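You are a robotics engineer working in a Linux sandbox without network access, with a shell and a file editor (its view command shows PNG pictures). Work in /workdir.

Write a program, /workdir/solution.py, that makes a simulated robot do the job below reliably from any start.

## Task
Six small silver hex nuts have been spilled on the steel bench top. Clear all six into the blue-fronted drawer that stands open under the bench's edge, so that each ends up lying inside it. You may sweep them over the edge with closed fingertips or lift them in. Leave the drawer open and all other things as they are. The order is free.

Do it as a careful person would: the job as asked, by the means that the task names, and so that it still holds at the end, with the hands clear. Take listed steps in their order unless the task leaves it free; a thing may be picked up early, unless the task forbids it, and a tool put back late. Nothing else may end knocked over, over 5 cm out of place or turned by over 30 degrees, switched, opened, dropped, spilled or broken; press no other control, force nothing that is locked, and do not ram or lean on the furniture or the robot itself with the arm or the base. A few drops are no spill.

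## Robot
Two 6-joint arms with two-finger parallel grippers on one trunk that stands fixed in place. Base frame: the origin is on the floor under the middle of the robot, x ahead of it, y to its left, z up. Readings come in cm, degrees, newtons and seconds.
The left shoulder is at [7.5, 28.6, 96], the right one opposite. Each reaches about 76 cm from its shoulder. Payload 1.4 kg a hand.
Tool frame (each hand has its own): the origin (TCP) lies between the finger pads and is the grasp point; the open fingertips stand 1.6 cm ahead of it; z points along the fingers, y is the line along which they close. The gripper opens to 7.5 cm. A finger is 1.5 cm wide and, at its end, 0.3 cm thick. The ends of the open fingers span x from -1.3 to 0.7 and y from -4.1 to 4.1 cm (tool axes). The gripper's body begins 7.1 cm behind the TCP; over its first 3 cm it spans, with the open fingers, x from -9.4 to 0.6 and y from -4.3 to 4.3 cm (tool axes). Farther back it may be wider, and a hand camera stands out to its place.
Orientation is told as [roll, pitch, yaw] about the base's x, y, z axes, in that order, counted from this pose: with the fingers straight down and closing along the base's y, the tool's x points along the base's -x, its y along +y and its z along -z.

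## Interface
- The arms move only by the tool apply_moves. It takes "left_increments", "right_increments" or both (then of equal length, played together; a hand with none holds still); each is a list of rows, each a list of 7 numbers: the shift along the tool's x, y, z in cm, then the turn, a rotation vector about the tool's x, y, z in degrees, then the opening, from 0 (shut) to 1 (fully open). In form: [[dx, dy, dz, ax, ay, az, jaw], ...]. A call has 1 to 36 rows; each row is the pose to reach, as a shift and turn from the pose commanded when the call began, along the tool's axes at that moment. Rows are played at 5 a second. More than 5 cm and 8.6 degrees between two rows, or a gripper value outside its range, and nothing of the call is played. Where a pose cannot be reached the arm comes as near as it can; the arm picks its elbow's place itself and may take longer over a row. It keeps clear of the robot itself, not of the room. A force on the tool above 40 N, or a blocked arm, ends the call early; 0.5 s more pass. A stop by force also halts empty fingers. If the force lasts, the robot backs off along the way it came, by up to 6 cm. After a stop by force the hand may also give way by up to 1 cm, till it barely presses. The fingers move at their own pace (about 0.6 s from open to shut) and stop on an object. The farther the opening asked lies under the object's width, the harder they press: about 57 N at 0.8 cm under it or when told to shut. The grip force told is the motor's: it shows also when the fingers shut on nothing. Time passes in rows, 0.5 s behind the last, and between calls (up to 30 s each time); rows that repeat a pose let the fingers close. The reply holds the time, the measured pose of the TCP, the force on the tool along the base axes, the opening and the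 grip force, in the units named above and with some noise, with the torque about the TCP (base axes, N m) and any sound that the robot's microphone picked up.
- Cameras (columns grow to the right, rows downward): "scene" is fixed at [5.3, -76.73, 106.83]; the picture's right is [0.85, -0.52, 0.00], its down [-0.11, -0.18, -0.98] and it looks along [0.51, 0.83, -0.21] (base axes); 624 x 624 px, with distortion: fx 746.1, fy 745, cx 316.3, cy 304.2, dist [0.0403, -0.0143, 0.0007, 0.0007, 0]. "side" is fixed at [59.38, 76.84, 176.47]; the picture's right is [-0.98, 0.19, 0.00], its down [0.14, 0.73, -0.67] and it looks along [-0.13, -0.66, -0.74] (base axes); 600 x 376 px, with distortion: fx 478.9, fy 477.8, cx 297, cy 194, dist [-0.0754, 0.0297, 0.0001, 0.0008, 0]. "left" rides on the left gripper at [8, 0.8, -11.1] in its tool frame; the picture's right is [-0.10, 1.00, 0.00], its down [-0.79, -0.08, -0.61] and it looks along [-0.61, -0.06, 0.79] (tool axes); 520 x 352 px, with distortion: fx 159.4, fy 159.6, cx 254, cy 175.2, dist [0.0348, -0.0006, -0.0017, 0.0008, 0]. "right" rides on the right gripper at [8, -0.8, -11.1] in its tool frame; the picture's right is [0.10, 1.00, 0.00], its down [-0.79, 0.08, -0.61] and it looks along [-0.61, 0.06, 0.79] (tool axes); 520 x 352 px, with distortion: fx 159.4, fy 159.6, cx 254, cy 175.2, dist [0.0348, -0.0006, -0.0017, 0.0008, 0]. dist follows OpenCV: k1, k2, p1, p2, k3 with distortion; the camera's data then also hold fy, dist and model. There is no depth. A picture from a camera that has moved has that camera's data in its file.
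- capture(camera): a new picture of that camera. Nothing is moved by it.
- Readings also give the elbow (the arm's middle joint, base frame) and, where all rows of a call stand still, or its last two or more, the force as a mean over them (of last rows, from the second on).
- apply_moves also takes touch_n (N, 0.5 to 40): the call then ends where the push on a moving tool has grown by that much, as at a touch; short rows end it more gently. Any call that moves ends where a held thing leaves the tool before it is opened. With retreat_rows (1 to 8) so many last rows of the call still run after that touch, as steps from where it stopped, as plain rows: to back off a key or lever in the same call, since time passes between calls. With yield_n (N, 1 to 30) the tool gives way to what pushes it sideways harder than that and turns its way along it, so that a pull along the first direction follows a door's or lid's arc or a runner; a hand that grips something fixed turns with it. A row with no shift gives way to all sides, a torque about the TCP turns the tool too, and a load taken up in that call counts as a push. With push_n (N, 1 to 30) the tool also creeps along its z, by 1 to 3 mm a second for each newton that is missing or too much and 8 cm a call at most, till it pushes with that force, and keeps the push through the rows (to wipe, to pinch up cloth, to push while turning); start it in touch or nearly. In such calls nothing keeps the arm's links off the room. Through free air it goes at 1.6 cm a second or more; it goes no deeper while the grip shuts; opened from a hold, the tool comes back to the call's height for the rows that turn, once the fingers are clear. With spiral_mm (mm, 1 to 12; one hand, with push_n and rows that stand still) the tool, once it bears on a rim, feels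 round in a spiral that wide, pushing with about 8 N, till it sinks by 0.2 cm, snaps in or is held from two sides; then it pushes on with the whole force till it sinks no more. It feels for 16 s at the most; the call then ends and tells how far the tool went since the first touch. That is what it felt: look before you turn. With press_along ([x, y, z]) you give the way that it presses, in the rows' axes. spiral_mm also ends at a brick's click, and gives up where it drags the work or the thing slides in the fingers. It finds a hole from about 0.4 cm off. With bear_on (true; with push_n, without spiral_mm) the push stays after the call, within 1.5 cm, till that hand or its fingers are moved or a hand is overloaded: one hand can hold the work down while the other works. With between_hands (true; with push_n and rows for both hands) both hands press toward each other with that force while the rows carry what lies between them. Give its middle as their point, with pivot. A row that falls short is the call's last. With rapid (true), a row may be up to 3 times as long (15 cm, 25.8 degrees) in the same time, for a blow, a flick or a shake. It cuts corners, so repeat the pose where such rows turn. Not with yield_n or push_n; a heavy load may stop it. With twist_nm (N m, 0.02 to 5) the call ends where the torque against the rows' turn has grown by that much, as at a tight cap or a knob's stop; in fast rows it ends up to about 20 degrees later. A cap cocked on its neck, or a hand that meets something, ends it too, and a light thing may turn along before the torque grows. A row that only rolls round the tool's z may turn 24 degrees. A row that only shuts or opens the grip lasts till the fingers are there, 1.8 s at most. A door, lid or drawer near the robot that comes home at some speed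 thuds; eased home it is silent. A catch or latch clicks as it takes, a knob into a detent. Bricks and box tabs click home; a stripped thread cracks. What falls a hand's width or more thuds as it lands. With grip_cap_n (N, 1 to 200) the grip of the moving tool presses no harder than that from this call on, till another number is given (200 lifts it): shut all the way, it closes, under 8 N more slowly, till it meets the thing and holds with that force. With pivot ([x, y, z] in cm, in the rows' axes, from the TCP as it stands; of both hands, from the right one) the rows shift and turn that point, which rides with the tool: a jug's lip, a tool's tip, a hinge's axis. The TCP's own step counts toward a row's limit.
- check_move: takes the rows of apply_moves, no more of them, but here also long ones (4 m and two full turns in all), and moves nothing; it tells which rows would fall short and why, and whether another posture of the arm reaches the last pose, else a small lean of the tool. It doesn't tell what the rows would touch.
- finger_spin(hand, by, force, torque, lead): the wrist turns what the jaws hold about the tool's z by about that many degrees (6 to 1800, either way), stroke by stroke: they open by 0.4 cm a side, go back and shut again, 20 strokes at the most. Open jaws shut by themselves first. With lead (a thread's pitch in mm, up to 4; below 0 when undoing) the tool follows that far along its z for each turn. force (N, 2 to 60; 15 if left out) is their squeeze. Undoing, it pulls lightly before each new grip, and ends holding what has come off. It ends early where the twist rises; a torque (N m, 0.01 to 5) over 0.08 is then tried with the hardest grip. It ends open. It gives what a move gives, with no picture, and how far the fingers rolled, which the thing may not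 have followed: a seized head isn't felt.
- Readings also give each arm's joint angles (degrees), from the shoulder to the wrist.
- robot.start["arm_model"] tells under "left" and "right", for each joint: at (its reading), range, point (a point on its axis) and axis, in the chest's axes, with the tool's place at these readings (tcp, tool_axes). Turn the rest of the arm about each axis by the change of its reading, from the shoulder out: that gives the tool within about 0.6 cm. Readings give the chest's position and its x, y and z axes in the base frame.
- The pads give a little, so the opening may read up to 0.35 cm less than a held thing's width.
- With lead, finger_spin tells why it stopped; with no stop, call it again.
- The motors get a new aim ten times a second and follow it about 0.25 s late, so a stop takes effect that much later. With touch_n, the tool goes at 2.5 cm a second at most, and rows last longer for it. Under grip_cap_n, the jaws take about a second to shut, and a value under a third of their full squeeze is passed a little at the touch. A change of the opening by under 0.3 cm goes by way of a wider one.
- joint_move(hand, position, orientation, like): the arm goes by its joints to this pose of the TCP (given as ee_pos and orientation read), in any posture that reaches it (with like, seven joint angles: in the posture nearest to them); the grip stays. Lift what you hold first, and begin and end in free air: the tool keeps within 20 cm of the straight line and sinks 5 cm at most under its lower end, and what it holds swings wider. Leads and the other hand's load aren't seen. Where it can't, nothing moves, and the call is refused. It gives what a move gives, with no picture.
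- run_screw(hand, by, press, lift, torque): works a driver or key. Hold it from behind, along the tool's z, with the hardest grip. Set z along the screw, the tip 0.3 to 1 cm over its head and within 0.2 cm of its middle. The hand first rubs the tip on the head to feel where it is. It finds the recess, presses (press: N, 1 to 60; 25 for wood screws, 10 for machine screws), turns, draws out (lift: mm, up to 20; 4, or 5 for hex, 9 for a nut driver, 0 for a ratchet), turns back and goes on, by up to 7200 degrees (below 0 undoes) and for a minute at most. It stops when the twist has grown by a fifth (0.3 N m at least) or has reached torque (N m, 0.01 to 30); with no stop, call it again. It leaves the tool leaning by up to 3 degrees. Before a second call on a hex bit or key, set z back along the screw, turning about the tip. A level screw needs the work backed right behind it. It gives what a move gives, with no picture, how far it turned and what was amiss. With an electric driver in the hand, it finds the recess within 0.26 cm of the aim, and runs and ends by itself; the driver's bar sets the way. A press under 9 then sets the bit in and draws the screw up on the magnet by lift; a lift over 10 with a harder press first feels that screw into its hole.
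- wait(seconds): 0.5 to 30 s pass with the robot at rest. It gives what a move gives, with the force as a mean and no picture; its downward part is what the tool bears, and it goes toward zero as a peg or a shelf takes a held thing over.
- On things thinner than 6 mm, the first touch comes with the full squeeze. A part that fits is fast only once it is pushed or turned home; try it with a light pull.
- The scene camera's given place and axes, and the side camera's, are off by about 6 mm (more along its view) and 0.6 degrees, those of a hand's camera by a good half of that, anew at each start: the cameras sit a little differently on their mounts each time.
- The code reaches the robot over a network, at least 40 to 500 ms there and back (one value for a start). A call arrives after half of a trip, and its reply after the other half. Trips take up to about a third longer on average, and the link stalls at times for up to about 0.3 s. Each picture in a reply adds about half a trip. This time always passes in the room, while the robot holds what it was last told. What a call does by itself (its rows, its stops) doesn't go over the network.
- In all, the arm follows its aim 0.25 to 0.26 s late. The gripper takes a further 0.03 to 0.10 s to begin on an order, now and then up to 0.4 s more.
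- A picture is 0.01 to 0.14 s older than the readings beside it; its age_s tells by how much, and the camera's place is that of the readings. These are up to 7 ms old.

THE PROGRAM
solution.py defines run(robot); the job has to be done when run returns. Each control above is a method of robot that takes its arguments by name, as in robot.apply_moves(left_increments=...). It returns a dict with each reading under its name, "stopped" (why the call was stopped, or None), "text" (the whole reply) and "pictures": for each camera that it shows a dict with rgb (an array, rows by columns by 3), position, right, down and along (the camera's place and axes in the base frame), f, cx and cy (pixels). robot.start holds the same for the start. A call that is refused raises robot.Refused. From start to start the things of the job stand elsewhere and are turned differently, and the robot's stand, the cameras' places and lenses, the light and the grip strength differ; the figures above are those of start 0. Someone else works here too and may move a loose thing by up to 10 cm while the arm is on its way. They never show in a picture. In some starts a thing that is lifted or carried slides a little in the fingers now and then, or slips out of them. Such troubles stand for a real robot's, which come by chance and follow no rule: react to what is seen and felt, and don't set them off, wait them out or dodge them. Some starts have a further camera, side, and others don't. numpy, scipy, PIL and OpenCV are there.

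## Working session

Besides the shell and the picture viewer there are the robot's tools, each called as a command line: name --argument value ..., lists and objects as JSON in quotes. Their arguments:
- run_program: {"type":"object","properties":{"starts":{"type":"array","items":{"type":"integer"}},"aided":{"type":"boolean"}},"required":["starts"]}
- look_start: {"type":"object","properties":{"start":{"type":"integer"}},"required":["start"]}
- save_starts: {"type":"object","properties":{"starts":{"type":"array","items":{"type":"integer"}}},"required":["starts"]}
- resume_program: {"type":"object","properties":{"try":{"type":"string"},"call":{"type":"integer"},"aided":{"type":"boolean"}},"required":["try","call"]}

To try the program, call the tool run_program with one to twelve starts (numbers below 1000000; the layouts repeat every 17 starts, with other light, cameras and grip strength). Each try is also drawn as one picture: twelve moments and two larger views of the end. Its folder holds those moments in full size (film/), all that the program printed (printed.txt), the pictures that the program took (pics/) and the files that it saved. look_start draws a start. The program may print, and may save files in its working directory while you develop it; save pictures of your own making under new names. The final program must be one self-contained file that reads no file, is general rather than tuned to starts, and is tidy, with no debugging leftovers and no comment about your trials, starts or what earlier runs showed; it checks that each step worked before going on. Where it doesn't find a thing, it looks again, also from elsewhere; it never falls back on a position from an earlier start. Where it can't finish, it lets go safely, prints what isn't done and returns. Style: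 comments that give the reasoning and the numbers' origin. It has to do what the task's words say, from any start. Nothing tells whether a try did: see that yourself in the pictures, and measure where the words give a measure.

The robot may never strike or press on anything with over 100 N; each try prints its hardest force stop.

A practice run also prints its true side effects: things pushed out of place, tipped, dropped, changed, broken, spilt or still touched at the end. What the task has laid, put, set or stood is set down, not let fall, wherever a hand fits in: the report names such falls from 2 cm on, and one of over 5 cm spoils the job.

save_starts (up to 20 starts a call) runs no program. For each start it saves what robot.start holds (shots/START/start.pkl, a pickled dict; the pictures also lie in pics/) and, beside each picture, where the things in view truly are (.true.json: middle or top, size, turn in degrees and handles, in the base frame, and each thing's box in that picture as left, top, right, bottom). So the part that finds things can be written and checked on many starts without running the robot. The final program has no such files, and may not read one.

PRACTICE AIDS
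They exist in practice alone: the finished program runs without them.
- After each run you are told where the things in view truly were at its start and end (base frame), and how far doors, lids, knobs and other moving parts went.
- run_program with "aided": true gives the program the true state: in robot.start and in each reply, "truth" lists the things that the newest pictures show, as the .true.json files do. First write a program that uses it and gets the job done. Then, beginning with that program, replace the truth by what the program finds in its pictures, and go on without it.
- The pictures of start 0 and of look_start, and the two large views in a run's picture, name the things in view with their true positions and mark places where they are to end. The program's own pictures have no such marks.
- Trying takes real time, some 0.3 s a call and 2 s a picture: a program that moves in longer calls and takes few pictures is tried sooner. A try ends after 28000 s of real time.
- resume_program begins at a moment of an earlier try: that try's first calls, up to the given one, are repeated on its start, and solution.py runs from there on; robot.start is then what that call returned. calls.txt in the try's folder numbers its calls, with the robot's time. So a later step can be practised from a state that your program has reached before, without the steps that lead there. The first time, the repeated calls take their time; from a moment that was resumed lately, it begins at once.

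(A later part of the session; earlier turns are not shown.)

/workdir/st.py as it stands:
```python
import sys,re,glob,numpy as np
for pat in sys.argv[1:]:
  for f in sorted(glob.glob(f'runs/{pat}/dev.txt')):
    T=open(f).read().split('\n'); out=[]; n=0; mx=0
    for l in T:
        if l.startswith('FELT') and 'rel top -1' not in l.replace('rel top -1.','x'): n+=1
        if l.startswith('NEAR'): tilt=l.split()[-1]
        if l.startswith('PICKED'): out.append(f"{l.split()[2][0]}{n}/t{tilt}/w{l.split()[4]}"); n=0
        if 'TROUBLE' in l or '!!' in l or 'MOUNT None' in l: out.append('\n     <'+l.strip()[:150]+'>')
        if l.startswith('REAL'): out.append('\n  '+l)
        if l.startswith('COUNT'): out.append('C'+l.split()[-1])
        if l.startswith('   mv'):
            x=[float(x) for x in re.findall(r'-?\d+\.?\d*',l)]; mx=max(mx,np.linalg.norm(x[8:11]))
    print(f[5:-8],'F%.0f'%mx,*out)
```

run_program --starts '[201,202,203,204,205,206,207,208,209,210,211,212]'

```text
start 201: the program ran to its end; ended at 404 s after 302 calls; force stops 0; side effects: none; picture: runs/021_start201/film.png
truly, at the start (base frame, cm): nut middle [46.5, -20.8, 82.4], turned -11.0 degrees; left bench drawer top [50.0, 0.0, 66.4], turned -90.0 degrees; nut middle [47.6, -14.6, 82.4], turned -123.0 degrees; nut middle [47.9, -0.2, 82.4], turned -29.0 degrees; nut middle [48.5, -9.2, 82.4], turned -119.0 degrees; nut middle [59.4, 17.0, 82.4], turned 163.0 degrees; nut middle [48.4, 8.2, 82.4], turned 175.0 degrees; left bench drawer middle [40.6, 0.0, 70.0], slid to 16.0 (shut 0.0, open 38.0); flat screwdriver middle [44.0, 12.0, 67.9], turned -93.0 degrees; tape measure middle [38.0, -14.0, 69.7], turned -70.0 degrees; pliers middle [52.2, 11.8, 67.2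], turned -85.0 degrees
truly, at the end (base frame, cm): nut middle [35.7, -6.3, 66.8], turned 67.0 degrees; left bench drawer top [50.0, 0.0, 66.4], turned -90.0 degrees; nut middle [35.7, -2.8, 66.8], turned -53.0 degrees; nut middle [35.5, 11.6, 66.8], turned -90.0 degrees; nut middle [35.7, 0.6, 66.8], turned -55.0 degrees; nut middle [35.3, 5.8, 66.8], turned 90.0 degrees; nut middle [35.7, 8.3, 66.8], turned 109.0 degrees; tape measure middle [37.9, -14.0, 69.7], turned -70.0 degrees; flat screwdriver middle [44.0, 12.0, 67.9], turned -93.0 degrees; socket middle [49.0, -12.0, 67.8], turned -90.0 degrees
truly, parts that move: left bench drawer slides from 0 (shut) to 380 (open) mm: 160 at the start, 160 to 160.4 on the way, 160.4 at the end; spray bottle trigger turns from 0 (shut) to 20 (open) degrees: -0 at the start, -0 to -0 on the way, -0 at the end
Done: 6 nuts were set down in the drawer, and 6 are seen in it.

start 202: the program ran to its end; ended at 442 s after 330 calls; force stops 0; side effects: none; picture: runs/021_start202/film.png
truly, at the start (base frame, cm): nut middle [49.6, -4.2, 82.4], turned -179.0 degrees; nut middle [54.8, -7.5, 82.4], turned -112.0 degrees; nut middle [38.9, -4.7, 82.4], turned 126.0 degrees; nut middle [49.2, -12.2, 82.4], turned -20.0 degrees; nut middle [39.7, 10.4, 82.4], turned 31.0 degrees; nut middle [55.7, 14.3, 82.4], turned -151.0 degrees; tape measure middle [33.0, -14.0, 69.7], turned -70.0 degrees; left bench drawer middle [35.6, 0.0, 70.0], slid to 16.0 (shut 0.0, open 38.0); flat screwdriver middle [39.0, 12.0, 67.9], turned -93.0 degrees; locating pin middle [65.4, 2.5, 82.6], turned -176.0 degrees; locating pin middle [71.0, 14.1, 86.8], turned -90.0 degrees; locating pin middle [71.0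, 10.4, 86.8], turned -90.0 degrees; locating pin middle [71.0, 6.6, 86.8], turned -90.0 degrees; pin block middle [71.0, 8.5, 83.7], turned -90.0 degrees; engine block middle [73.0, -21.0, 89.0], turned -86.0 degrees
truly, at the end (base frame, cm): nut middle [30.6, 3.9, 66.8], turned -132.0 degrees; nut middle [30.3, -0.4, 66.8], turned -31.0 degrees; nut middle [30.3, -6.6, 66.8], turned 178.0 degrees; nut middle [30.3, -3.2, 66.8], turned 45.0 degrees; nut middle [30.4, 11.8, 66.8], turned -29.0 degrees; nut middle [30.5, 9.3, 66.8], turned 150.0 degrees; tape measure middle [32.9, -14.0, 69.7], turned -70.0 degrees; flat screwdriver middle [39.0, 12.0, 67.9], turned -93.0 degrees
truly, parts that move: left bench drawer slides from 0 (shut) to 380 (open) mm: 160 at the start, 160 to 160.4 on the way, 160.4 at the end
Done: 6 nuts were set down in the drawer, and 6 are seen in it.

start 203: the program ran to its end; ended at 447 s after 302 calls; force stops 0; side effects: none; picture: runs/021_start203/film.png
truly, at the start (base frame, cm): nut middle [53.4, 6.5, 82.4], turned -26.0 degrees; left bench drawer top [45.0, 5.0, 66.4], turned -90.0 degrees; nut middle [62.7, -12.4, 82.4], turned 154.0 degrees; nut middle [47.2, 15.2, 82.4], turned -156.0 degrees; nut middle [55.7, -8.0, 82.4], turned 76.0 degrees; nut middle [38.1, 12.4, 82.4], turned 37.0 degrees; nut middle [55.1, 24.2, 82.4], turned 73.0 degrees; tape measure middle [33.0, -9.0, 69.7], turned -70.0 degrees; left bench drawer middle [35.6, 5.0, 70.0], slid to 16.0 (shut 0.0, open 38.0); flat screwdriver middle [39.0, 17.0, 67.9], turned -93.0 degrees; socket middle [44.0, -7.0, 67.8], turned -90.0 degrees; pliers middle [47.3, 16.8, 67.2], turned -85.0 degrees; locating pin middle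 [65.4, 7.5, 82.6], turned -176.0 degrees; locating pin middle [71.0, 15.4, 86.8], turned -90.0 degrees; locating pin middle [71.0, 11.6, 86.8], turned -90.0 degrees; locating pin middle [71.0, 19.1, 86.8], turned -90.0 degrees
truly, at the end (base frame, cm): nut middle [30.6, 10.2, 66.8], turned -89.0 degrees; left bench drawer top [45.0, 5.0, 66.4], turned -90.0 degrees; nut middle [30.7, 0.6, 66.8], turned -114.0 degrees; nut middle [30.4, 13.3, 66.8], turned 135.0 degrees; nut middle [30.6, -1.6, 66.8], turned 150.0 degrees; nut middle [30.1, 17.2, 66.8], turned -30.0 degrees; nut middle [30.4, 6.6, 66.8], turned -33.0 degrees; flat screwdriver middle [39.0, 17.0, 67.9], turned -93.0 degrees; tape measure middle [33.0, -9.0, 69.7], turned -70.0 degrees; pliers middle [47.3, 16.8, 67.2], turned -85.0 degrees; left bench drawer middle [35.6, 5.0, 70.0], slid to 16.0 (shut 0.0, open 38.0); socket middle [44.0, -7.0, 67.8], turned -90.0 degrees
truly, parts that move: left bench drawer slides from 0 (shut) to 380 (open) mm: 160 at the start, 159.9 to 160 on the way, 160 at the end
Done: 6 nuts were set down in the drawer, and 6 are seen in it.

start 204: the program ran to its end; ended at 538 s after 343 calls; force stops 0; side effects: none; picture: runs/021_start204/film.png
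truly, at the start (base frame, cm): nut middle [64.1, -14.6, 82.4], turned 67.0 degrees; left bench drawer top [50.0, -5.0, 66.4], turned -90.0 degrees; nut middle [63.3, -26.8, 82.4], turned 128.0 degrees; nut middle [53.4, -16.4, 82.4], turned 39.0 degrees; nut middle [56.7, -9.6, 82.4], turned -60.0 degrees; nut middle [47.2, 5.3, 82.4], turned 145.0 degrees; nut middle [51.7, 9.6, 82.4], turned 152.0 degrees; tape measure middle [38.0, -19.0, 69.7], turned -70.0 degrees; left bench drawer middle [40.6, -5.0, 70.0], slid to 16.0 (shut 0.0, open 38.0); flat screwdriver middle [44.0, 7.0, 67.9], turned -93.0 degrees; socket middle [49.0, -17.0, 67.8], turned -90.0 degrees
truly, at the end (base frame, cm): nut middle [35.7, -2.5, 66.8], turned 146.0 degrees; left bench drawer top [50.0, -5.0, 66.4], turned -90.0 degrees; nut middle [35.7, -5.8, 66.8], turned -152.0 degrees; nut middle [35.6, -11.4, 66.8], turned 109.0 degrees; nut middle [35.7, -8.7, 66.8], turned 8.0 degrees; nut middle [35.6, 7.1, 66.8], turned 90.0 degrees; nut middle [35.3, 4.0, 66.8], turned 91.0 degrees; tape measure middle [38.0, -19.0, 69.7], turned -70.0 degrees; socket middle [49.0, -17.0, 67.8], turned -90.0 degrees; left bench drawer middle [40.6, -5.0, 70.0], slid to 15.98 (shut 0.0, open 38.0); flat screwdriver middle [44.0, 7.0, 67.9], turned -93.0 degrees
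truly, parts that move: left bench drawer slides from 0 (shut) to 380 (open) mm: 160 at the start, 159.8 to 160 on the way, 159.8 at the end; cradle lock lever turns from 0 (shut) to 80 (open) degrees: 0 at the start, 0 to 0 on the way, 0 at the end
Done: 6 nuts were set down in the drawer, and 6 are seen in it.

start 205: the program ran to its end; ended at 371 s after 286 calls; force stops 0; side effects: none; picture: runs/021_start205/film.png
truly, at the start (base frame, cm): nut middle [39.4, 0.1, 82.4], turned 87.0 degrees; nut middle [60.3, -9.6, 82.4], turned 121.0 degrees; nut middle [53.8, 11.8, 82.4], turned 31.0 degrees; nut middle [50.0, -3.1, 82.4], turned -112.0 degrees; nut middle [48.2, 7.6, 82.4], turned -137.0 degrees; nut middle [45.8, 3.2, 82.4], turned -70.0 degrees; tape measure middle [33.0, -14.0, 69.7], turned -70.0 degrees; left bench drawer middle [35.6, 0.0, 70.0], slid to 16.0 (shut 0.0, open 38.0); flat screwdriver middle [39.0, 12.0, 67.9], turned -93.0 degrees; locating pin middle [65.4, 2.5, 82.6], turned -176.0 degrees; locating pin middle [71.0, 10.4, 86.8], turned -90.0 degrees; locating pin middle [71.0, 14.1, 86.8], turned -90.0 degrees; locating pin middle [71.0, 6.6, 86.8], turned -90.0 degrees; pin block middle [71.0, 8.5, 83.7], turned -90.0 degrees
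truly, at the end (base frame, cm): nut middle [30.5, 11.8, 66.8], turned 29.0 degrees; nut middle [30.5, -3.8, 66.8], turned -152.0 degrees; nut middle [30.7, 1.7, 66.8], turned -28.0 degrees; nut middle [30.3, -6.7, 66.8], turned -51.0 degrees; nut middle [30.6, 5.4, 66.8], turned 151.0 degrees; nut middle [30.2, 8.4, 66.8], turned -128.0 degrees; tape measure middle [32.9, -14.0, 69.7], turned -70.0 degrees; flat screwdriver middle [39.0, 12.0, 67.9], turned -93.0 degrees
truly, parts that move: left bench drawer slides from 0 (shut) to 380 (open) mm: 160 at the start, 160 to 160.3 on the way, 160.2 at the end
Done: 6 nuts were set down in the drawer, and 6 are seen in it.

start 206: the program ran to its end; ended at 456 s after 303 calls; force stops 0; side effects: none; picture: runs/021_start206/film.png
truly, at the start (base frame, cm): nut middle [46.2, 6.4, 82.4], turned -4.0 degrees; nut middle [53.7, -10.7, 82.4], turned -7.0 degrees; nut middle [45.7, 17.5, 82.4], turned 36.0 degrees; nut middle [45.9, -5.3, 82.4], turned -135.0 degrees; nut middle [50.9, 7.1, 82.4], turned 137.0 degrees; nut middle [57.9, 8.1, 82.4], turned 150.0 degrees; tape measure middle [33.0, -9.0, 69.7], turned -70.0 degrees; left bench drawer middle [35.6, 5.0, 70.0], slid to 16.0 (shut 0.0, open 38.0); flat screwdriver middle [39.0, 17.0, 67.9], turned -93.0 degrees; locating pin middle [65.4, 7.5, 82.6], turned -176.0 degrees
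truly, at the end (base frame, cm): nut middle [30.5, 13.6, 66.8], turned -66.0 degrees; nut middle [30.8, 1.8, 66.8], turned 61.0 degrees; nut middle [30.3, 16.8, 66.8], turned -30.0 degrees; nut middle [30.7, -1.9, 66.8], turned -92.0 degrees; nut middle [30.4, 10.2, 66.8], turned 73.0 degrees; nut middle [30.5, 7.0, 66.8], turned 92.0 degrees; flat screwdriver middle [39.0, 17.0, 67.9], turned -93.0 degrees; tape measure middle [33.0, -9.0, 69.7], turned -70.0 degrees; left bench drawer middle [35.6, 5.0, 70.0], slid to 16.0 (shut 0.0, open 38.0)
truly, parts that move: left bench drawer slides from 0 (shut) to 380 (open) mm: 160 at the start, 159.8 to 160 on the way, 160 at the end
Done: 6 nuts were set down in the drawer, and 6 are seen in it.

start 207: the program ran to its end; ended at 386 s after 274 calls; force stops 0; side effects: none; picture: runs/021_start207/film.png
truly, at the start (base frame, cm): nut middle [47.3, -3.9, 82.4], turned 153.0 degrees; left bench drawer top [45.0, 5.0, 66.4], turned -90.0 degrees; nut middle [54.5, -0.2, 82.4], turned -36.0 degrees; nut middle [38.1, 9.6, 82.4], turned -137.0 degrees; nut middle [49.1, 9.6, 82.4], turned -148.0 degrees; nut middle [48.3, -0.2, 82.4], turned 109.0 degrees; nut middle [55.6, 27.2, 82.4], turned 159.0 degrees; flat screwdriver middle [39.0, 17.0, 67.9], turned -93.0 degrees; left bench drawer middle [35.6, 5.0, 70.0], slid to 16.0 (shut 0.0, open 38.0); pliers middle [47.3, 16.8, 67.2], turned -85.0 degrees; locating pin middle [65.4, 7.5, 82.6], turned -176.0 degrees; locating pin middle [71.0, 19.1, 86.8], turned -90.0 degrees; locating pin middle [71.0, 15.4, 86.8], turned -90.0 degrees; locating pin middle [71.0, 11.6, 86.8], turned -90.0 degrees; pin block middle [71.0, 13.5,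 83.7], turned -90.0 degrees; tape measure middle [33.0, -9.0, 69.7], turned -70.0 degrees
truly, at the end (base frame, cm): nut middle [30.5, -1.7, 66.8], turned -150.0 degrees; left bench drawer top [45.0, 5.0, 66.4], turned -90.0 degrees; nut middle [30.3, 8.1, 66.8], turned -87.0 degrees; nut middle [30.4, 16.7, 66.8], turned 163.0 degrees; nut middle [30.3, 10.3, 66.8], turned 150.0 degrees; nut middle [30.4, 14.1, 66.8], turned 93.0 degrees; nut middle [30.4, 3.9, 66.8], turned 78.0 degrees; flat screwdriver middle [39.0, 17.0, 67.9], turned -93.0 degrees; tape measure middle [32.9, -9.0, 69.7], turned -70.0 degrees; pliers middle [47.2, 16.8, 67.2], turned -85.0 degrees; left bench drawer middle [35.5, 5.0, 70.0], slid to 16.03 (shut 0.0, open 38.0); socket middle [44.0, -7.0, 67.8], turned -90.0 degrees
truly, parts that move: left bench drawer slides from 0 (shut) to 380 (open) mm: 160 at the start, 159.9 to 160.3 on the way, 160.3 at the end
Done: 6 nuts were set down in the drawer, and 6 are seen in it.

start 208: the program ran to its end; ended at 494 s after 320 calls; force stops 0; side effects: none; picture: runs/021_start208/film.png
truly, at the start (base frame, cm): nut middle [56.8, -0.2, 82.4], turned 157.0 degrees; nut middle [61.0, -19.6, 82.4], turned -71.0 degrees; nut middle [37.9, 3.7, 82.4], turned -63.0 degrees; nut middle [54.0, -7.7, 82.4], turned 28.0 degrees; nut middle [47.7, 16.5, 82.4], turned 12.0 degrees; nut middle [50.3, 10.7, 82.4], turned 152.0 degrees; tape measure middle [33.0, -14.0, 69.7], turned -70.0 degrees; left bench drawer middle [35.6, 0.0, 70.0], slid to 16.0 (shut 0.0, open 38.0); flat screwdriver middle [39.0, 12.0, 67.9], turned -93.0 degrees; locating pin middle [65.4, 2.5, 82.6], turned -176.0 degrees; locating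 pin middle [71.0, 14.1, 86.8], turned -90.0 degrees; locating pin middle [71.0, 10.4, 86.8], turned -90.0 degrees; locating pin middle [71.0, 6.6, 86.8], turned -90.0 degrees; pin block middle [71.0, 8.5, 83.7], turned -90.0 degrees; engine block middle [73.0, -21.0, 89.0], turned -86.0 degrees
truly, at the end (base frame, cm): nut middle [30.8, 6.3, 66.8], turned 93.0 degrees; nut middle [30.8, -0.5, 66.8], turned 30.0 degrees; nut middle [30.5, -6.2, 66.8], turned -14.0 degrees; nut middle [30.6, -3.1, 66.8], turned 89.0 degrees; nut middle [30.5, 12.3, 66.8], turned -60.0 degrees; nut middle [30.6, 9.3, 66.8], turned 90.0 degrees; tape measure middle [33.0, -14.0, 69.7], turned -70.0 degrees; flat screwdriver middle [39.0, 12.0, 67.9], turned -93.0 degrees
truly, parts that move: left bench drawer slides from 0 (shut) to 380 (open) mm: 160 at the start, 159.9 to 160.2 on the way, 160.2 at the end
Done: 6 nuts were set down in the drawer, and 6 are seen in it.

start 209: the program ran to its end; ended at 481 s after 301 calls; force stops 0; side effects: none; picture: runs/021_start209/film.png
truly, at the start (base frame, cm): nut middle [51.6, -24.0, 82.4], turned -95.0 degrees; nut middle [53.3, -10.3, 82.4], turned 75.0 degrees; nut middle [42.1, 2.2, 82.4], turned 27.0 degrees; nut middle [60.1, 7.3, 82.4], turned -117.0 degrees; nut middle [48.0, 6.8, 82.4], turned 1.0 degrees; nut middle [53.6, 13.3, 82.4], turned -159.0 degrees; flat screwdriver middle [44.0, 7.0, 67.9], turned -93.0 degrees; left bench drawer middle [40.6, -5.0, 70.0], slid to 16.0 (shut 0.0, open 38.0); tape measure middle [38.0, -19.0, 69.7], turned -70.0 degrees
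truly, at the end (base frame, cm): nut middle [35.6, -11.2, 66.8], turned -18.0 degrees; nut middle [35.4, -8.1, 66.8], turned 149.0 degrees; nut middle [35.5, 6.8, 66.8], turned -31.0 degrees; nut middle [35.5, -2.5, 66.8], turned 176.0 degrees; nut middle [35.3, 3.6, 66.8], turned -60.0 degrees; nut middle [35.4, 0.2, 66.8], turned 132.0 degrees; tape measure middle [37.9, -19.0, 69.7], turned -70.0 degrees; socket middle [49.0, -17.0, 67.8], turned -90.0 degrees; left bench drawer middle [40.5, -5.0, 70.0], slid to 16.02 (shut 0.0, open 38.0); flat screwdriver middle [44.0, 7.0, 67.9], turned -93.0 degrees
truly, parts that move: left bench drawer slides from 0 (shut) to 380 (open) mm: 160 at the start, 159.9 to 160.2 on the way, 160.2 at the end
Done: 6 nuts were set down in the drawer, and 6 are seen in it.

start 210: the program ran to its end; ended at 504 s after 338 calls; force stops 0; side effects: none; picture: runs/021_start210/film.png
truly, at the start (base frame, cm): nut middle [54.0, -15.4, 82.4], turned 50.0 degrees; left bench drawer top [45.0, 0.0, 66.4], turned -90.0 degrees; nut middle [56.3, -6.3, 82.4], turned 141.0 degrees; nut middle [53.9, 4.1, 82.4], turned -106.0 degrees; nut middle [57.1, -2.5, 82.4], turned -32.0 degrees; nut middle [53.0, 8.7, 82.4], turned -47.0 degrees; nut middle [54.8, 14.9, 82.4], turned -112.0 degrees; left bench drawer middle [35.6, 0.0, 70.0], slid to 16.0 (shut 0.0, open 38.0); flat screwdriver middle [39.0, 12.0, 67.9], turned -93.0 degrees; pliers middle [47.2, 11.8, 67.2], turned -85.0 degrees; locating pin middle [65.4, 2.5, 82.6], turned -176.0 degrees; tape measure middle [33.0, -14.0, 69.7], turned -70.0 degrees; socket middle [44.0, -12.0, 67.8], turned -90.0 degrees; locating pin middle [71.0, 14.1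, 86.8], turned -90.0 degrees; locating pin middle [71.0, 10.4, 86.8], turned -90.0 degrees; locating pin middle [71.0, 6.6, 86.8], turned -90.0 degrees
truly, at the end (base frame, cm): nut middle [30.3, -6.1, 66.8], turned 123.0 degrees; left bench drawer top [45.0, 0.0, 66.4], turned -90.0 degrees; nut middle [30.4, -2.9, 66.8], turned -151.0 degrees; nut middle [30.4, 8.6, 66.8], turned -151.0 degrees; nut middle [30.6, 1.9, 66.8], turned -150.0 degrees; nut middle [30.2, 12.1, 66.8], turned -110.0 degrees; nut middle [30.6, 5.0, 66.8], turned 174.0 degrees; tape measure middle [33.0, -14.0, 69.7], turned -70.0 degrees; flat screwdriver middle [39.0, 12.0, 67.9], turned -93.0 degrees; socket middle [44.0, -12.0, 67.8], turned -90.0 degrees; pliers middle [47.2, 11.8, 67.2], turned -85.0 degrees
truly, parts that move: left bench drawer slides from 0 (shut) to 380 (open) mm: 160 at the start, 160 to 160.2 on the way, 160.1 at the end
left hand: stopped in row 10 (left hand): the held thing left the tool; the commanded pose is now the measured one
Done: 6 nuts were set down in the drawer, and 6 are seen in it.

start 211: the program ran to its end; ended at 413 s after 316 calls; force stops 0; side effects: none; picture: runs/021_start211/film.png
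truly, at the start (base frame, cm): nut middle [48.4, 0.1, 82.4], turned 171.0 degrees; nut middle [48.3, -13.4, 82.4], turned 17.0 degrees; nut middle [56.5, -3.8, 82.4], turned 174.0 degrees; nut middle [41.6, -11.0, 82.4], turned -74.0 degrees; nut middle [50.7, -9.3, 82.4], turned 39.0 degrees; nut middle [49.7, 7.7, 82.4], turned -120.0 degrees; tape measure middle [33.0, -19.0, 69.7], turned -70.0 degrees; left bench drawer middle [35.6, -5.0, 70.0], slid to 16.0 (shut 0.0, open 38.0); flat screwdriver middle [39.0, 7.0, 67.9], turned -93.0 degrees; locating pin middle [65.4, -2.5, 82.6], turned -176.0 degrees
truly, at the end (base frame, cm): nut middle [30.5, 7.2, 66.8], turned 114.0 degrees; nut middle [30.3, -8.2, 66.8], turned 89.0 degrees; nut middle [30.3, -1.8, 66.8], turned -125.0 degrees; nut middle [30.3, -11.2, 66.8], turned -13.0 degrees; nut middle [30.4, -4.7, 66.8], turned 89.0 degrees; nut middle [30.3, 3.9, 66.8], turned 176.0 degrees; tape measure middle [32.9, -19.0, 69.7], turned -70.0 degrees; left bench drawer middle [35.5, -5.0, 70.0], slid to 16.02 (shut 0.0, open 38.0); flat screwdriver middle [39.0, 7.0, 67.9], turned -93.0 degrees
truly, parts that move: left bench drawer slides from 0 (shut) to 380 (open) mm: 160 at the start, 160 to 160.3 on the way, 160.2 at the end
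Done: 6 nuts were set down in the drawer, and 6 are seen in it.

start 212: the program ran to its end; ended at 412 s after 311 calls; force stops 0; side effects: none; picture: runs/021_start212/film.png
truly, at the start (base frame, cm): nut middle [39.6, 7.0, 82.4], turned 18.0 degrees; left bench drawer top [45.0, 5.0, 66.4], turned -90.0 degrees; nut middle [60.7, -12.0, 82.4], turned 100.0 degrees; nut middle [57.2, 6.0, 82.4], turned -5.0 degrees; nut middle [52.3, 13.5, 82.4], turned -179.0 degrees; nut middle [42.4, 24.7, 82.4], turned 99.0 degrees; nut middle [53.4, 1.1, 82.4], turned 58.0 degrees; tape measure middle [33.0, -9.0, 69.7], turned -70.0 degrees; left bench drawer middle [35.6, 5.0, 70.0], slid to 16.0 (shut 0.0, open 38.0); socket middle [44.0, -7.0, 67.8], turned -90.0 degrees; flat screwdriver middle [39.0, 17.0, 67.9], turned -93.0 degrees; pliers middle [47.3, 16.8, 67.2], turned -85.0 degrees; locating pin middle [65.4, 7.5, 82.6], turned -176.0 degrees; engine block middle [73.0, -16.0, 89.0], turned -86.0 degrees
truly, at the end (base frame, cm): nut middle [30.4, 16.9, 66.8], turned -30.0 degrees; left bench drawer top [45.0, 5.0, 66.4], turned -90.0 degrees; nut middle [30.6, -2.2, 66.8], turned 180.0 degrees; nut middle [30.5, 4.3, 66.8], turned -71.0 degrees; nut middle [30.7, 10.7, 66.8], turned 105.0 degrees; nut middle [30.4, 13.8, 66.8], turned 30.0 degrees; nut middle [30.5, 7.8, 66.8], turned 0.0 degrees; flat screwdriver middle [39.0, 17.0, 67.9], turned -93.0 degrees; tape measure middle [33.0, -9.0, 69.7], turned -70.0 degrees; pliers middle [47.2, 16.8, 67.2], turned -85.0 degrees; left bench drawer middle [35.5, 5.0, 70.0], slid to 16.0 (shut 0.0, open 38.0); socket middle [44.0, -7.0, 67.8], turned -90.0 degrees
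truly, parts that move: left bench drawer slides from 0 (shut) to 380 (open) mm: 160 at the start, 160 to 160.1 on the way, 160 at the end
Done: 6 nuts were set down in the drawer, and 6 are seen in it.
```

```bash
cd /workdir && cp main.py main_v3.py; python3 st.py '021*' | sed "s/hand out of reach, approached as far as the arm can//; s/the arm is stretched; //" | cut -c1-200; grep -B14 -A8 "held thing" runs/021_start210/dev.txt | cut -c1-170 | head -60
```

```text
021_start201 F13 l1/t22/w1.55 l2/t16/w1.71 l1/t30/w1.52 r2/t16/w1.74 r1/t16/w1.74 r1/t16/w1.74
021_start202 F12 l1/t15/w1.52 l2/t22/w1.52 r2/t16/w1.75 r2/t16/w1.67 r1/t26/w1.56 r2/t16/w1.71
021_start203 F16 l2/t15/w1.52 l1/t16/w1.68 l1/t24/w1.52 l1/t16/w1.52 r2/t28/w1.52 r1/t45/w1.72
021_start204 F13 l2/t16/w1.52 l2/t22/w1.52 r1/t16/w1.7 r2/t28/w1.74 r2/t34/w1.52 r2/t40/w1.52
021_start205 F11 l1/t16/w1.53 l1/t16/w1.72 l1/t16/w1.51 l1/t20/w1.51 r1/t20/w1.72 r2/t35/w1.51
021_start206 F16 
     <MOUNT None> l1/t16/w1.52 l1/t16/w1.75 l2/t16/w1.71 l1/t32/w1.52 r1/t16/w1.52 r2/t20/w1.75
021_start207 F13 l1/t16/w1.68 l1/t24/w1.53 l1/t16/w1.51 l1/t34/w1.51 l1/t18/w1.68 r1/t16/w1.51
021_start208 F14 l2/t16/w1.74 l1/t16/w1.51 l2/t36/w1.51 r2/t16/w1.71 r1/t22/w1.51 r2/t38/w1.62
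021_start209 F13 l1/t16/w1.54 l2/t16/w1.74 l1/t20/w1.72 l1/t38/w1.74 r2/t16/w1.67 r1/t22/w1.52
021_start210 F12 l2/t20/w1.71 l1/t26/w1.68 l1/t19/w1.74 l2/t46/w1.5 
     <!! 179 stopped in row 10 (left hand): the held thing left the tool; the commanded pose is now the measured one []> 
     <set_down TROUBLE 179 stopped in row 10 (left hand): the held thing left the tool; the commanded pose is now the measured one> l1/t16/w1.5 r2/t17/w1.74 r1/t30/w1.53
021_start211 F15 l2/t22/w1.74 l2/t16/w1.74 r1/t16/w1.72 r1/t16/w1.52 r1/t16/w1.52 r2/t32/w1.76
021_start212 F18 l2/t15/w1.51 l1/t16/w1.55 l2/t16/w1.69 l1/t30/w1.73 l1/t32/w1.73 r2/t40/w1.76
   mv 168 l 247.7 aim [56.9  -2.42 83.87] lag [ 0.03 -0.08  0.91] F [-1.2, 0.9, 2.3] w 4.2
   mv 169 l 249.0 aim [56.9  -2.42 83.47] lag [ 0.07 -0.15  0.89] F [0.4, 0.2, 2.0] w 4.2
   mv 170 l 250.4 aim [56.9  -2.42 83.07] lag [ 0.1  -0.2   1.02] F [-0.6, 0.7, 1.1] w 4.2
   mv 171 l 251.8 aim [56.9  -2.42 82.67] lag [ 0.02 -0.18  0.92] F [1.0, 0.7, 2.5] w 4.2
   mv 172 l 253.2 aim [56.9  -2.42 82.27] lag [ 0.1  -0.19  0.99] F [-0.7, 0.2, 2.8] w 4.2
   mv 173 l 254.5 aim [56.9  -2.42 81.87] lag [ 0.12 -0.16  1.37] F [-0.2, 1.7, 4.0] w 4.2
   mv 174 l 255.9 aim [56.9  -2.42 81.47] lag [ 0.12 -0.18  1.75] F [3.0, -1.1, 4.0] w 4.17
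   mv 175 l 257.3 aim [56.9  -2.42 81.07] lag [ 0.12 -0.2   2.09] F [-0.5, 0.5, 7.4] w 4.17
   mv 176 l 258.4 aim [56.9  -2.42 81.91] lag [ 0.13 -0.18  1.33] F [-2.6, 1.6, 3.9] w 4.17
FELT 176 left [57.04 -2.6  83.24] rel top 1.30 []
NEAR 176 left top 82.99 1 [57.41 -2.94] off [0.19 0.09] tilt 46
   mv 177 l 260.4 aim [56.9  -2.42 81.91] lag [ 0.15 -0.19  1.24] F [-1.8, 1.0, 2.4] w 1.5
   mv 178 l 262.3 aim [56.9  -2.42 85.15] lag [-0.46  0.15 -1.67] F [0.3, -0.4, -2.7] w 1.5
PICKED 178 left w 1.5 tip [56.45 -2.27 83.48] []
   !! 179 stopped in row 10 (left hand): the held thing left the tool; the commanded pose is now the measured one []
set_down TROUBLE 179 stopped in row 10 (left hand): the held thing left the tool; the commanded pose is now the measured one
   mv 180 l 267.0 aim [40.54  1.31 86.93] lag [-0.14  0.21 -0.78] F [1.3, -0.3, -2.8] w 0.0
   mv 181 l 270.5 aim [43.66 13.   93.93] lag [-0.18 -0.23 -0.19] F [-1.0, -0.1, -0.4] w 7.5
   mv 183 l 272.7 aim [54.66 13.   89.93] lag [-0.21 -0.07  0.27] F [-6.4, 0.9, -1.1] w 7.5
SURVEY 184 left [[43.6, 2.0], [56.3, -5.2]]
   mv 185 l 275.4 aim [41.96  3.2  86.94] lag [ 0.12 -0.01 -0.58] F [5.8, -3.5, 0.0] w 4.2
NEAR 186 left top 82.44 1 [43.36  1.1 ] off [ 1.58 -0.93] tilt 14
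   mv 187 l 277.5 aim [42.46  1.68 84.22] lag [-0.33  0.16  0.07] F [-4.6, 3.5, -0.3] w 4.2
   mv 188 l 278.9 aim [42.46  1.68 83.7 ] lag [-0.12 -0.03  0.44] F [-1.3, 1.5, 0.1] w 4.2
```

```bash
cd /workdir && cat > c8.py <<'E'
import sys,re,glob,numpy as np
np.set_printoptions(precision=2,suppress=True,linewidth=200)
R=[]
num=lambda l:[float(x) for x in re.findall(r'-?\d+\.?\d*',l)]
for pat in sys.argv[1:]:
  for f in sorted(glob.glob(f'runs/{pat}/dev.txt')):
    T=[l for l in open(f).read().split('\n') if '!!' not in l]; felt={'left':[],'right':[]}; recs=[]
    for i,l in enumerate(T):
        if l.startswith('BENCH'): top=num(l)[3]
        if l.startswith('FELT'):
            x=num(l); last=x[1:4]
            if x[3]>78: felt[l.split()[2]].append(last)
        if l.startswith('NEAR'): tilt=num(l)[-1]
        if l.startswith('PICKED') and T[i+1].startswith('   mv') and T[i+2].startswith('   mv'):
            x=num(l); a=num(T[i+1]); b=num(T[i+2]); recs.append((l.split()[2],tilt,x[4]-last[2],np.add(a[2:5],a[5:8]),a[7],a[10],b[7],top,x[1],a[11],b[11]))
    for h,tilt,rise,tip,lag,F,lag2,top,w0,w1,w2 in recs:
        P=np.array(felt[h]); d=np.linalg.norm(P[:,:2]-tip[:2],axis=1)
        R.append((tilt,rise,lag,F,lag2,tip[2]-P[d.argmin(),2] if d.min()<8 else np.nan,tip[2]-top,w1-w0))
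R=np.array(R)
for lo,hi in ((0,18),(18,30),(30,40),(40,50)):
    r=R[(R[:,0]>=lo)&(R[:,0]<hi)]; print('tilt',lo,hi,len(r))
    for k,n in enumerate('rise lag Fz lag2 clear_vs_touch clear_vs_top dw'.split(),1): print('   ',n,np.nanpercentile(r[:,k],[0,10,50,90,100]))
E
python3 c8.py '018*' '020*' '021*' 2>/dev/null
```

```text
tilt 0 18 88
    rise [0.86 0.99 1.19 1.4  1.62]
    lag [-0.93 -0.59 -0.35  0.14  0.63]
    Fz [-1.8  -1.23 -0.4   0.33  0.9 ]
    lag2 [-0.72 -0.4  -0.18  0.36  0.8 ]
    clear_vs_touch [0.83 1.22 1.43 4.2  6.4 ]
    clear_vs_top [0.78 1.06 1.6  4.24 5.63]
    dw [-0.04  0.    0.    0.    0.  ]
tilt 18 30 44
    rise [0.73 1.   1.2  1.48 1.68]
    lag [-0.84 -0.71 -0.49 -0.35 -0.27]
    Fz [-2.7 -1.5 -0.8 -0.2  0.1]
    lag2 [-0.73 -0.47 -0.24  0.39  0.6 ]
    clear_vs_touch [1.06 1.17 1.36 3.99 4.98]
    clear_vs_top [0.89 1.06 1.67 4.16 4.37]
    dw [-0.04  0.    0.    0.    0.  ]
tilt 30 40 26
    rise [0.53 0.76 1.01 1.17 1.38]
    lag [-0.96 -0.63 -0.42  0.1   0.27]
    Fz [-2.1 -1.8 -0.7  0.   1. ]
    lag2 [-0.56 -0.38 -0.25  0.11  0.49]
    clear_vs_touch [1.16 1.28 1.51 3.11 4.58]
    clear_vs_top [1.1  1.34 1.84 3.29 4.34]
    dw [-0.03 -0.01  0.    0.    0.  ]
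tilt 40 50 31
    rise [0.08 0.24 0.57 1.07 2.65]
    lag [-1.76 -0.93 -0.5   0.03  0.32]
    Fz [-3.4 -2.1 -1.1 -0.1  0.4]
    lag2 [-1.86 -0.65 -0.32 -0.13  0.1 ]
    clear_vs_touch [0.39 0.55 1.37 2.06 4.26]
    clear_vs_top [0.22 0.67 1.72 2.56 4.09]
    dw [0. 0. 0. 0. 0.]
```

```bash
cd /workdir && for f in $(grep -l "held thing" runs/*/dev.txt); do echo == $f; grep -m1 -B6 -A1 "held thing" $f | cut -c1-150; done
```

```text
== runs/006_start0/dev.txt
   mv 186 r 314.5 aim [ 62.32 -26.36  82.35] lag [ 0.31 -0.16  0.98] F [-1.6, -0.3, 3.4] w 4.52
FELT 186 right [ 62.63 -26.52  83.33] rel top 1.33 []
NEAR 187 right top 83.33 1 (array([ 62.74, -26.58]), 'off', array([-0.01, -0.06]))
   mv 188 r 317.4 aim [ 62.32 -26.36  82.35] lag [ 0.3  -0.25  0.86] F [-4.8, 0.0, 1.3] w 1.51
   mv 189 r 319.7 aim [ 62.32 -26.36  86.83] lag [-0.3  -0.23 -1.36] F [-1.1, 0.1, -1.8] w 1.51
PICKED 189 right w 1.51 tip [ 62.02 -26.6   85.47] [([62.7, -26.8, 84.5], 2)]
   !! 190 stopped in row 9 (right hand): the held thing left the tool; the commanded pose is now the measured one []
   mv 190 r 322.3 aim [ 53.27 -17.61  85.75] lag [0. 0. 0.] F [-0.3, 0.7, 0.1] w 0.0
== runs/014_start115/dev.txt
   mv 63 l 86.8 aim [42.69 20.93 81.42] lag [0.27 0.14 0.78] F [2.8, -0.5, 3.4] w 4.2
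FELT 63 left [42.96 21.07 82.2 ] rel top 0.23 []
NEAR 64 left top 81.95 1 [43.1  20.79] off [-0.14 -0.24] tilt 16
   mv 65 l 89.0 aim [42.69 20.93 81.42] lag [0.46 0.15 0.79] F [2.0, -0.4, 4.3] w 1.69
   mv 66 l 90.9 aim [42.69 20.93 85.21] lag [-0.3   0.24 -0.56] F [0.0, 1.0, -3.1] w 1.69
PICKED 66 left w 1.69 tip [42.39 21.17 84.66] []
   !! 67 stopped in row 14 (left hand): the held thing left the tool; the commanded pose is now the measured one ['heard: thud']
set_down TROUBLE 67 stopped in row 14 (left hand): the held thing left the tool; the commanded pose is now the measured one
== runs/016_start123/dev.txt
   mv 20 l 24.0 aim [37.37  2.5  81.78] lag [ 0.28 -0.16  0.83] F [0.8, -0.7, 4.4] w 4.2
   mv 21 l 25.2 aim [37.37  2.5  81.38] lag [ 0.33 -0.12  1.2 ] F [1.0, -2.1, 6.5] w 4.2
   mv 22 l 26.1 aim [37.37  2.5  81.94] lag [ 0.29 -0.16  0.69] F [2.0, -2.5, 3.6] w 4.2
FELT 22 left [37.66  2.34 82.63] rel top 0.54 []
NEAR 23 left top 82.38 1 [37.74  2.29] off [-0.25  0.01] tilt 16
   mv 24 l 28.0 aim [37.37  2.5  81.94] lag [0.51 0.05 0.65] F [2.8, -0.5, 2.4] w 1.7
   !! 25 stopped in row 5 (left hand): the held thing left the tool; the commanded pose is now the measured one []
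pick TROUBLE 25 stopped in row 5 (left hand): the held thing left the tool; the commanded pose is now the measured one
== runs/017_start7/dev.txt
   mv 354 l 582.4 aim [46.09  2.38 80.57] lag [ 0.23 -0.2   1.3 ] F [-2.9, -0.5, 7.5] w 4.2
   mv 355 l 583.7 aim [46.09  2.38 81.13] lag [ 0.23 -0.2   0.76] F [-1.9, 0.6, 4.2] w 4.2
FELT 355 left [46.32  2.18 81.89] rel top -0.15 []
NEAR 355 left top 81.64 1 [46.14  2.47] off [-0.38  0.21] tilt 41
   mv 356 l 585.9 aim [46.09  2.38 81.13] lag [ 0.35 -0.2   0.8 ] F [-1.2, 0.6, 3.0] w 1.71
   mv 357 l 587.8 aim [46.09  2.38 83.92] lag [-0.3   0.25 -1.08] F [-0.4, -0.5, -4.0] w 0.0
   !! 358 stopped in row 1 (left hand): the held thing left the tool; the commanded pose is now the measured one []
   mv 359 l 590.9 aim [45.8   2.63 82.81] lag [0. 0. 0.] F [0.2, -0.2, 0.2] w 0.0
== runs/021_start210/dev.txt
   mv 176 l 258.4 aim [56.9  -2.42 81.91] lag [ 0.13 -0.18  1.33] F [-2.6, 1.6, 3.9] w 4.17
FELT 176 left [57.04 -2.6  83.24] rel top 1.30 []
NEAR 176 left top 82.99 1 [57.41 -2.94] off [0.19 0.09] tilt 46
   mv 177 l 260.4 aim [56.9  -2.42 81.91] lag [ 0.15 -0.19  1.24] F [-1.8, 1.0, 2.4] w 1.5
   mv 178 l 262.3 aim [56.9  -2.42 85.15] lag [-0.46  0.15 -1.67] F [0.3, -0.4, -2.7] w 1.5
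PICKED 178 left w 1.5 tip [56.45 -2.27 83.48] []
   !! 179 stopped in row 10 (left hand): the held thing left the tool; the commanded pose is now the measured one []
set_down TROUBLE 179 stopped in row 10 (left hand): the held thing left the tool; the commanded pose is now the measured one
```

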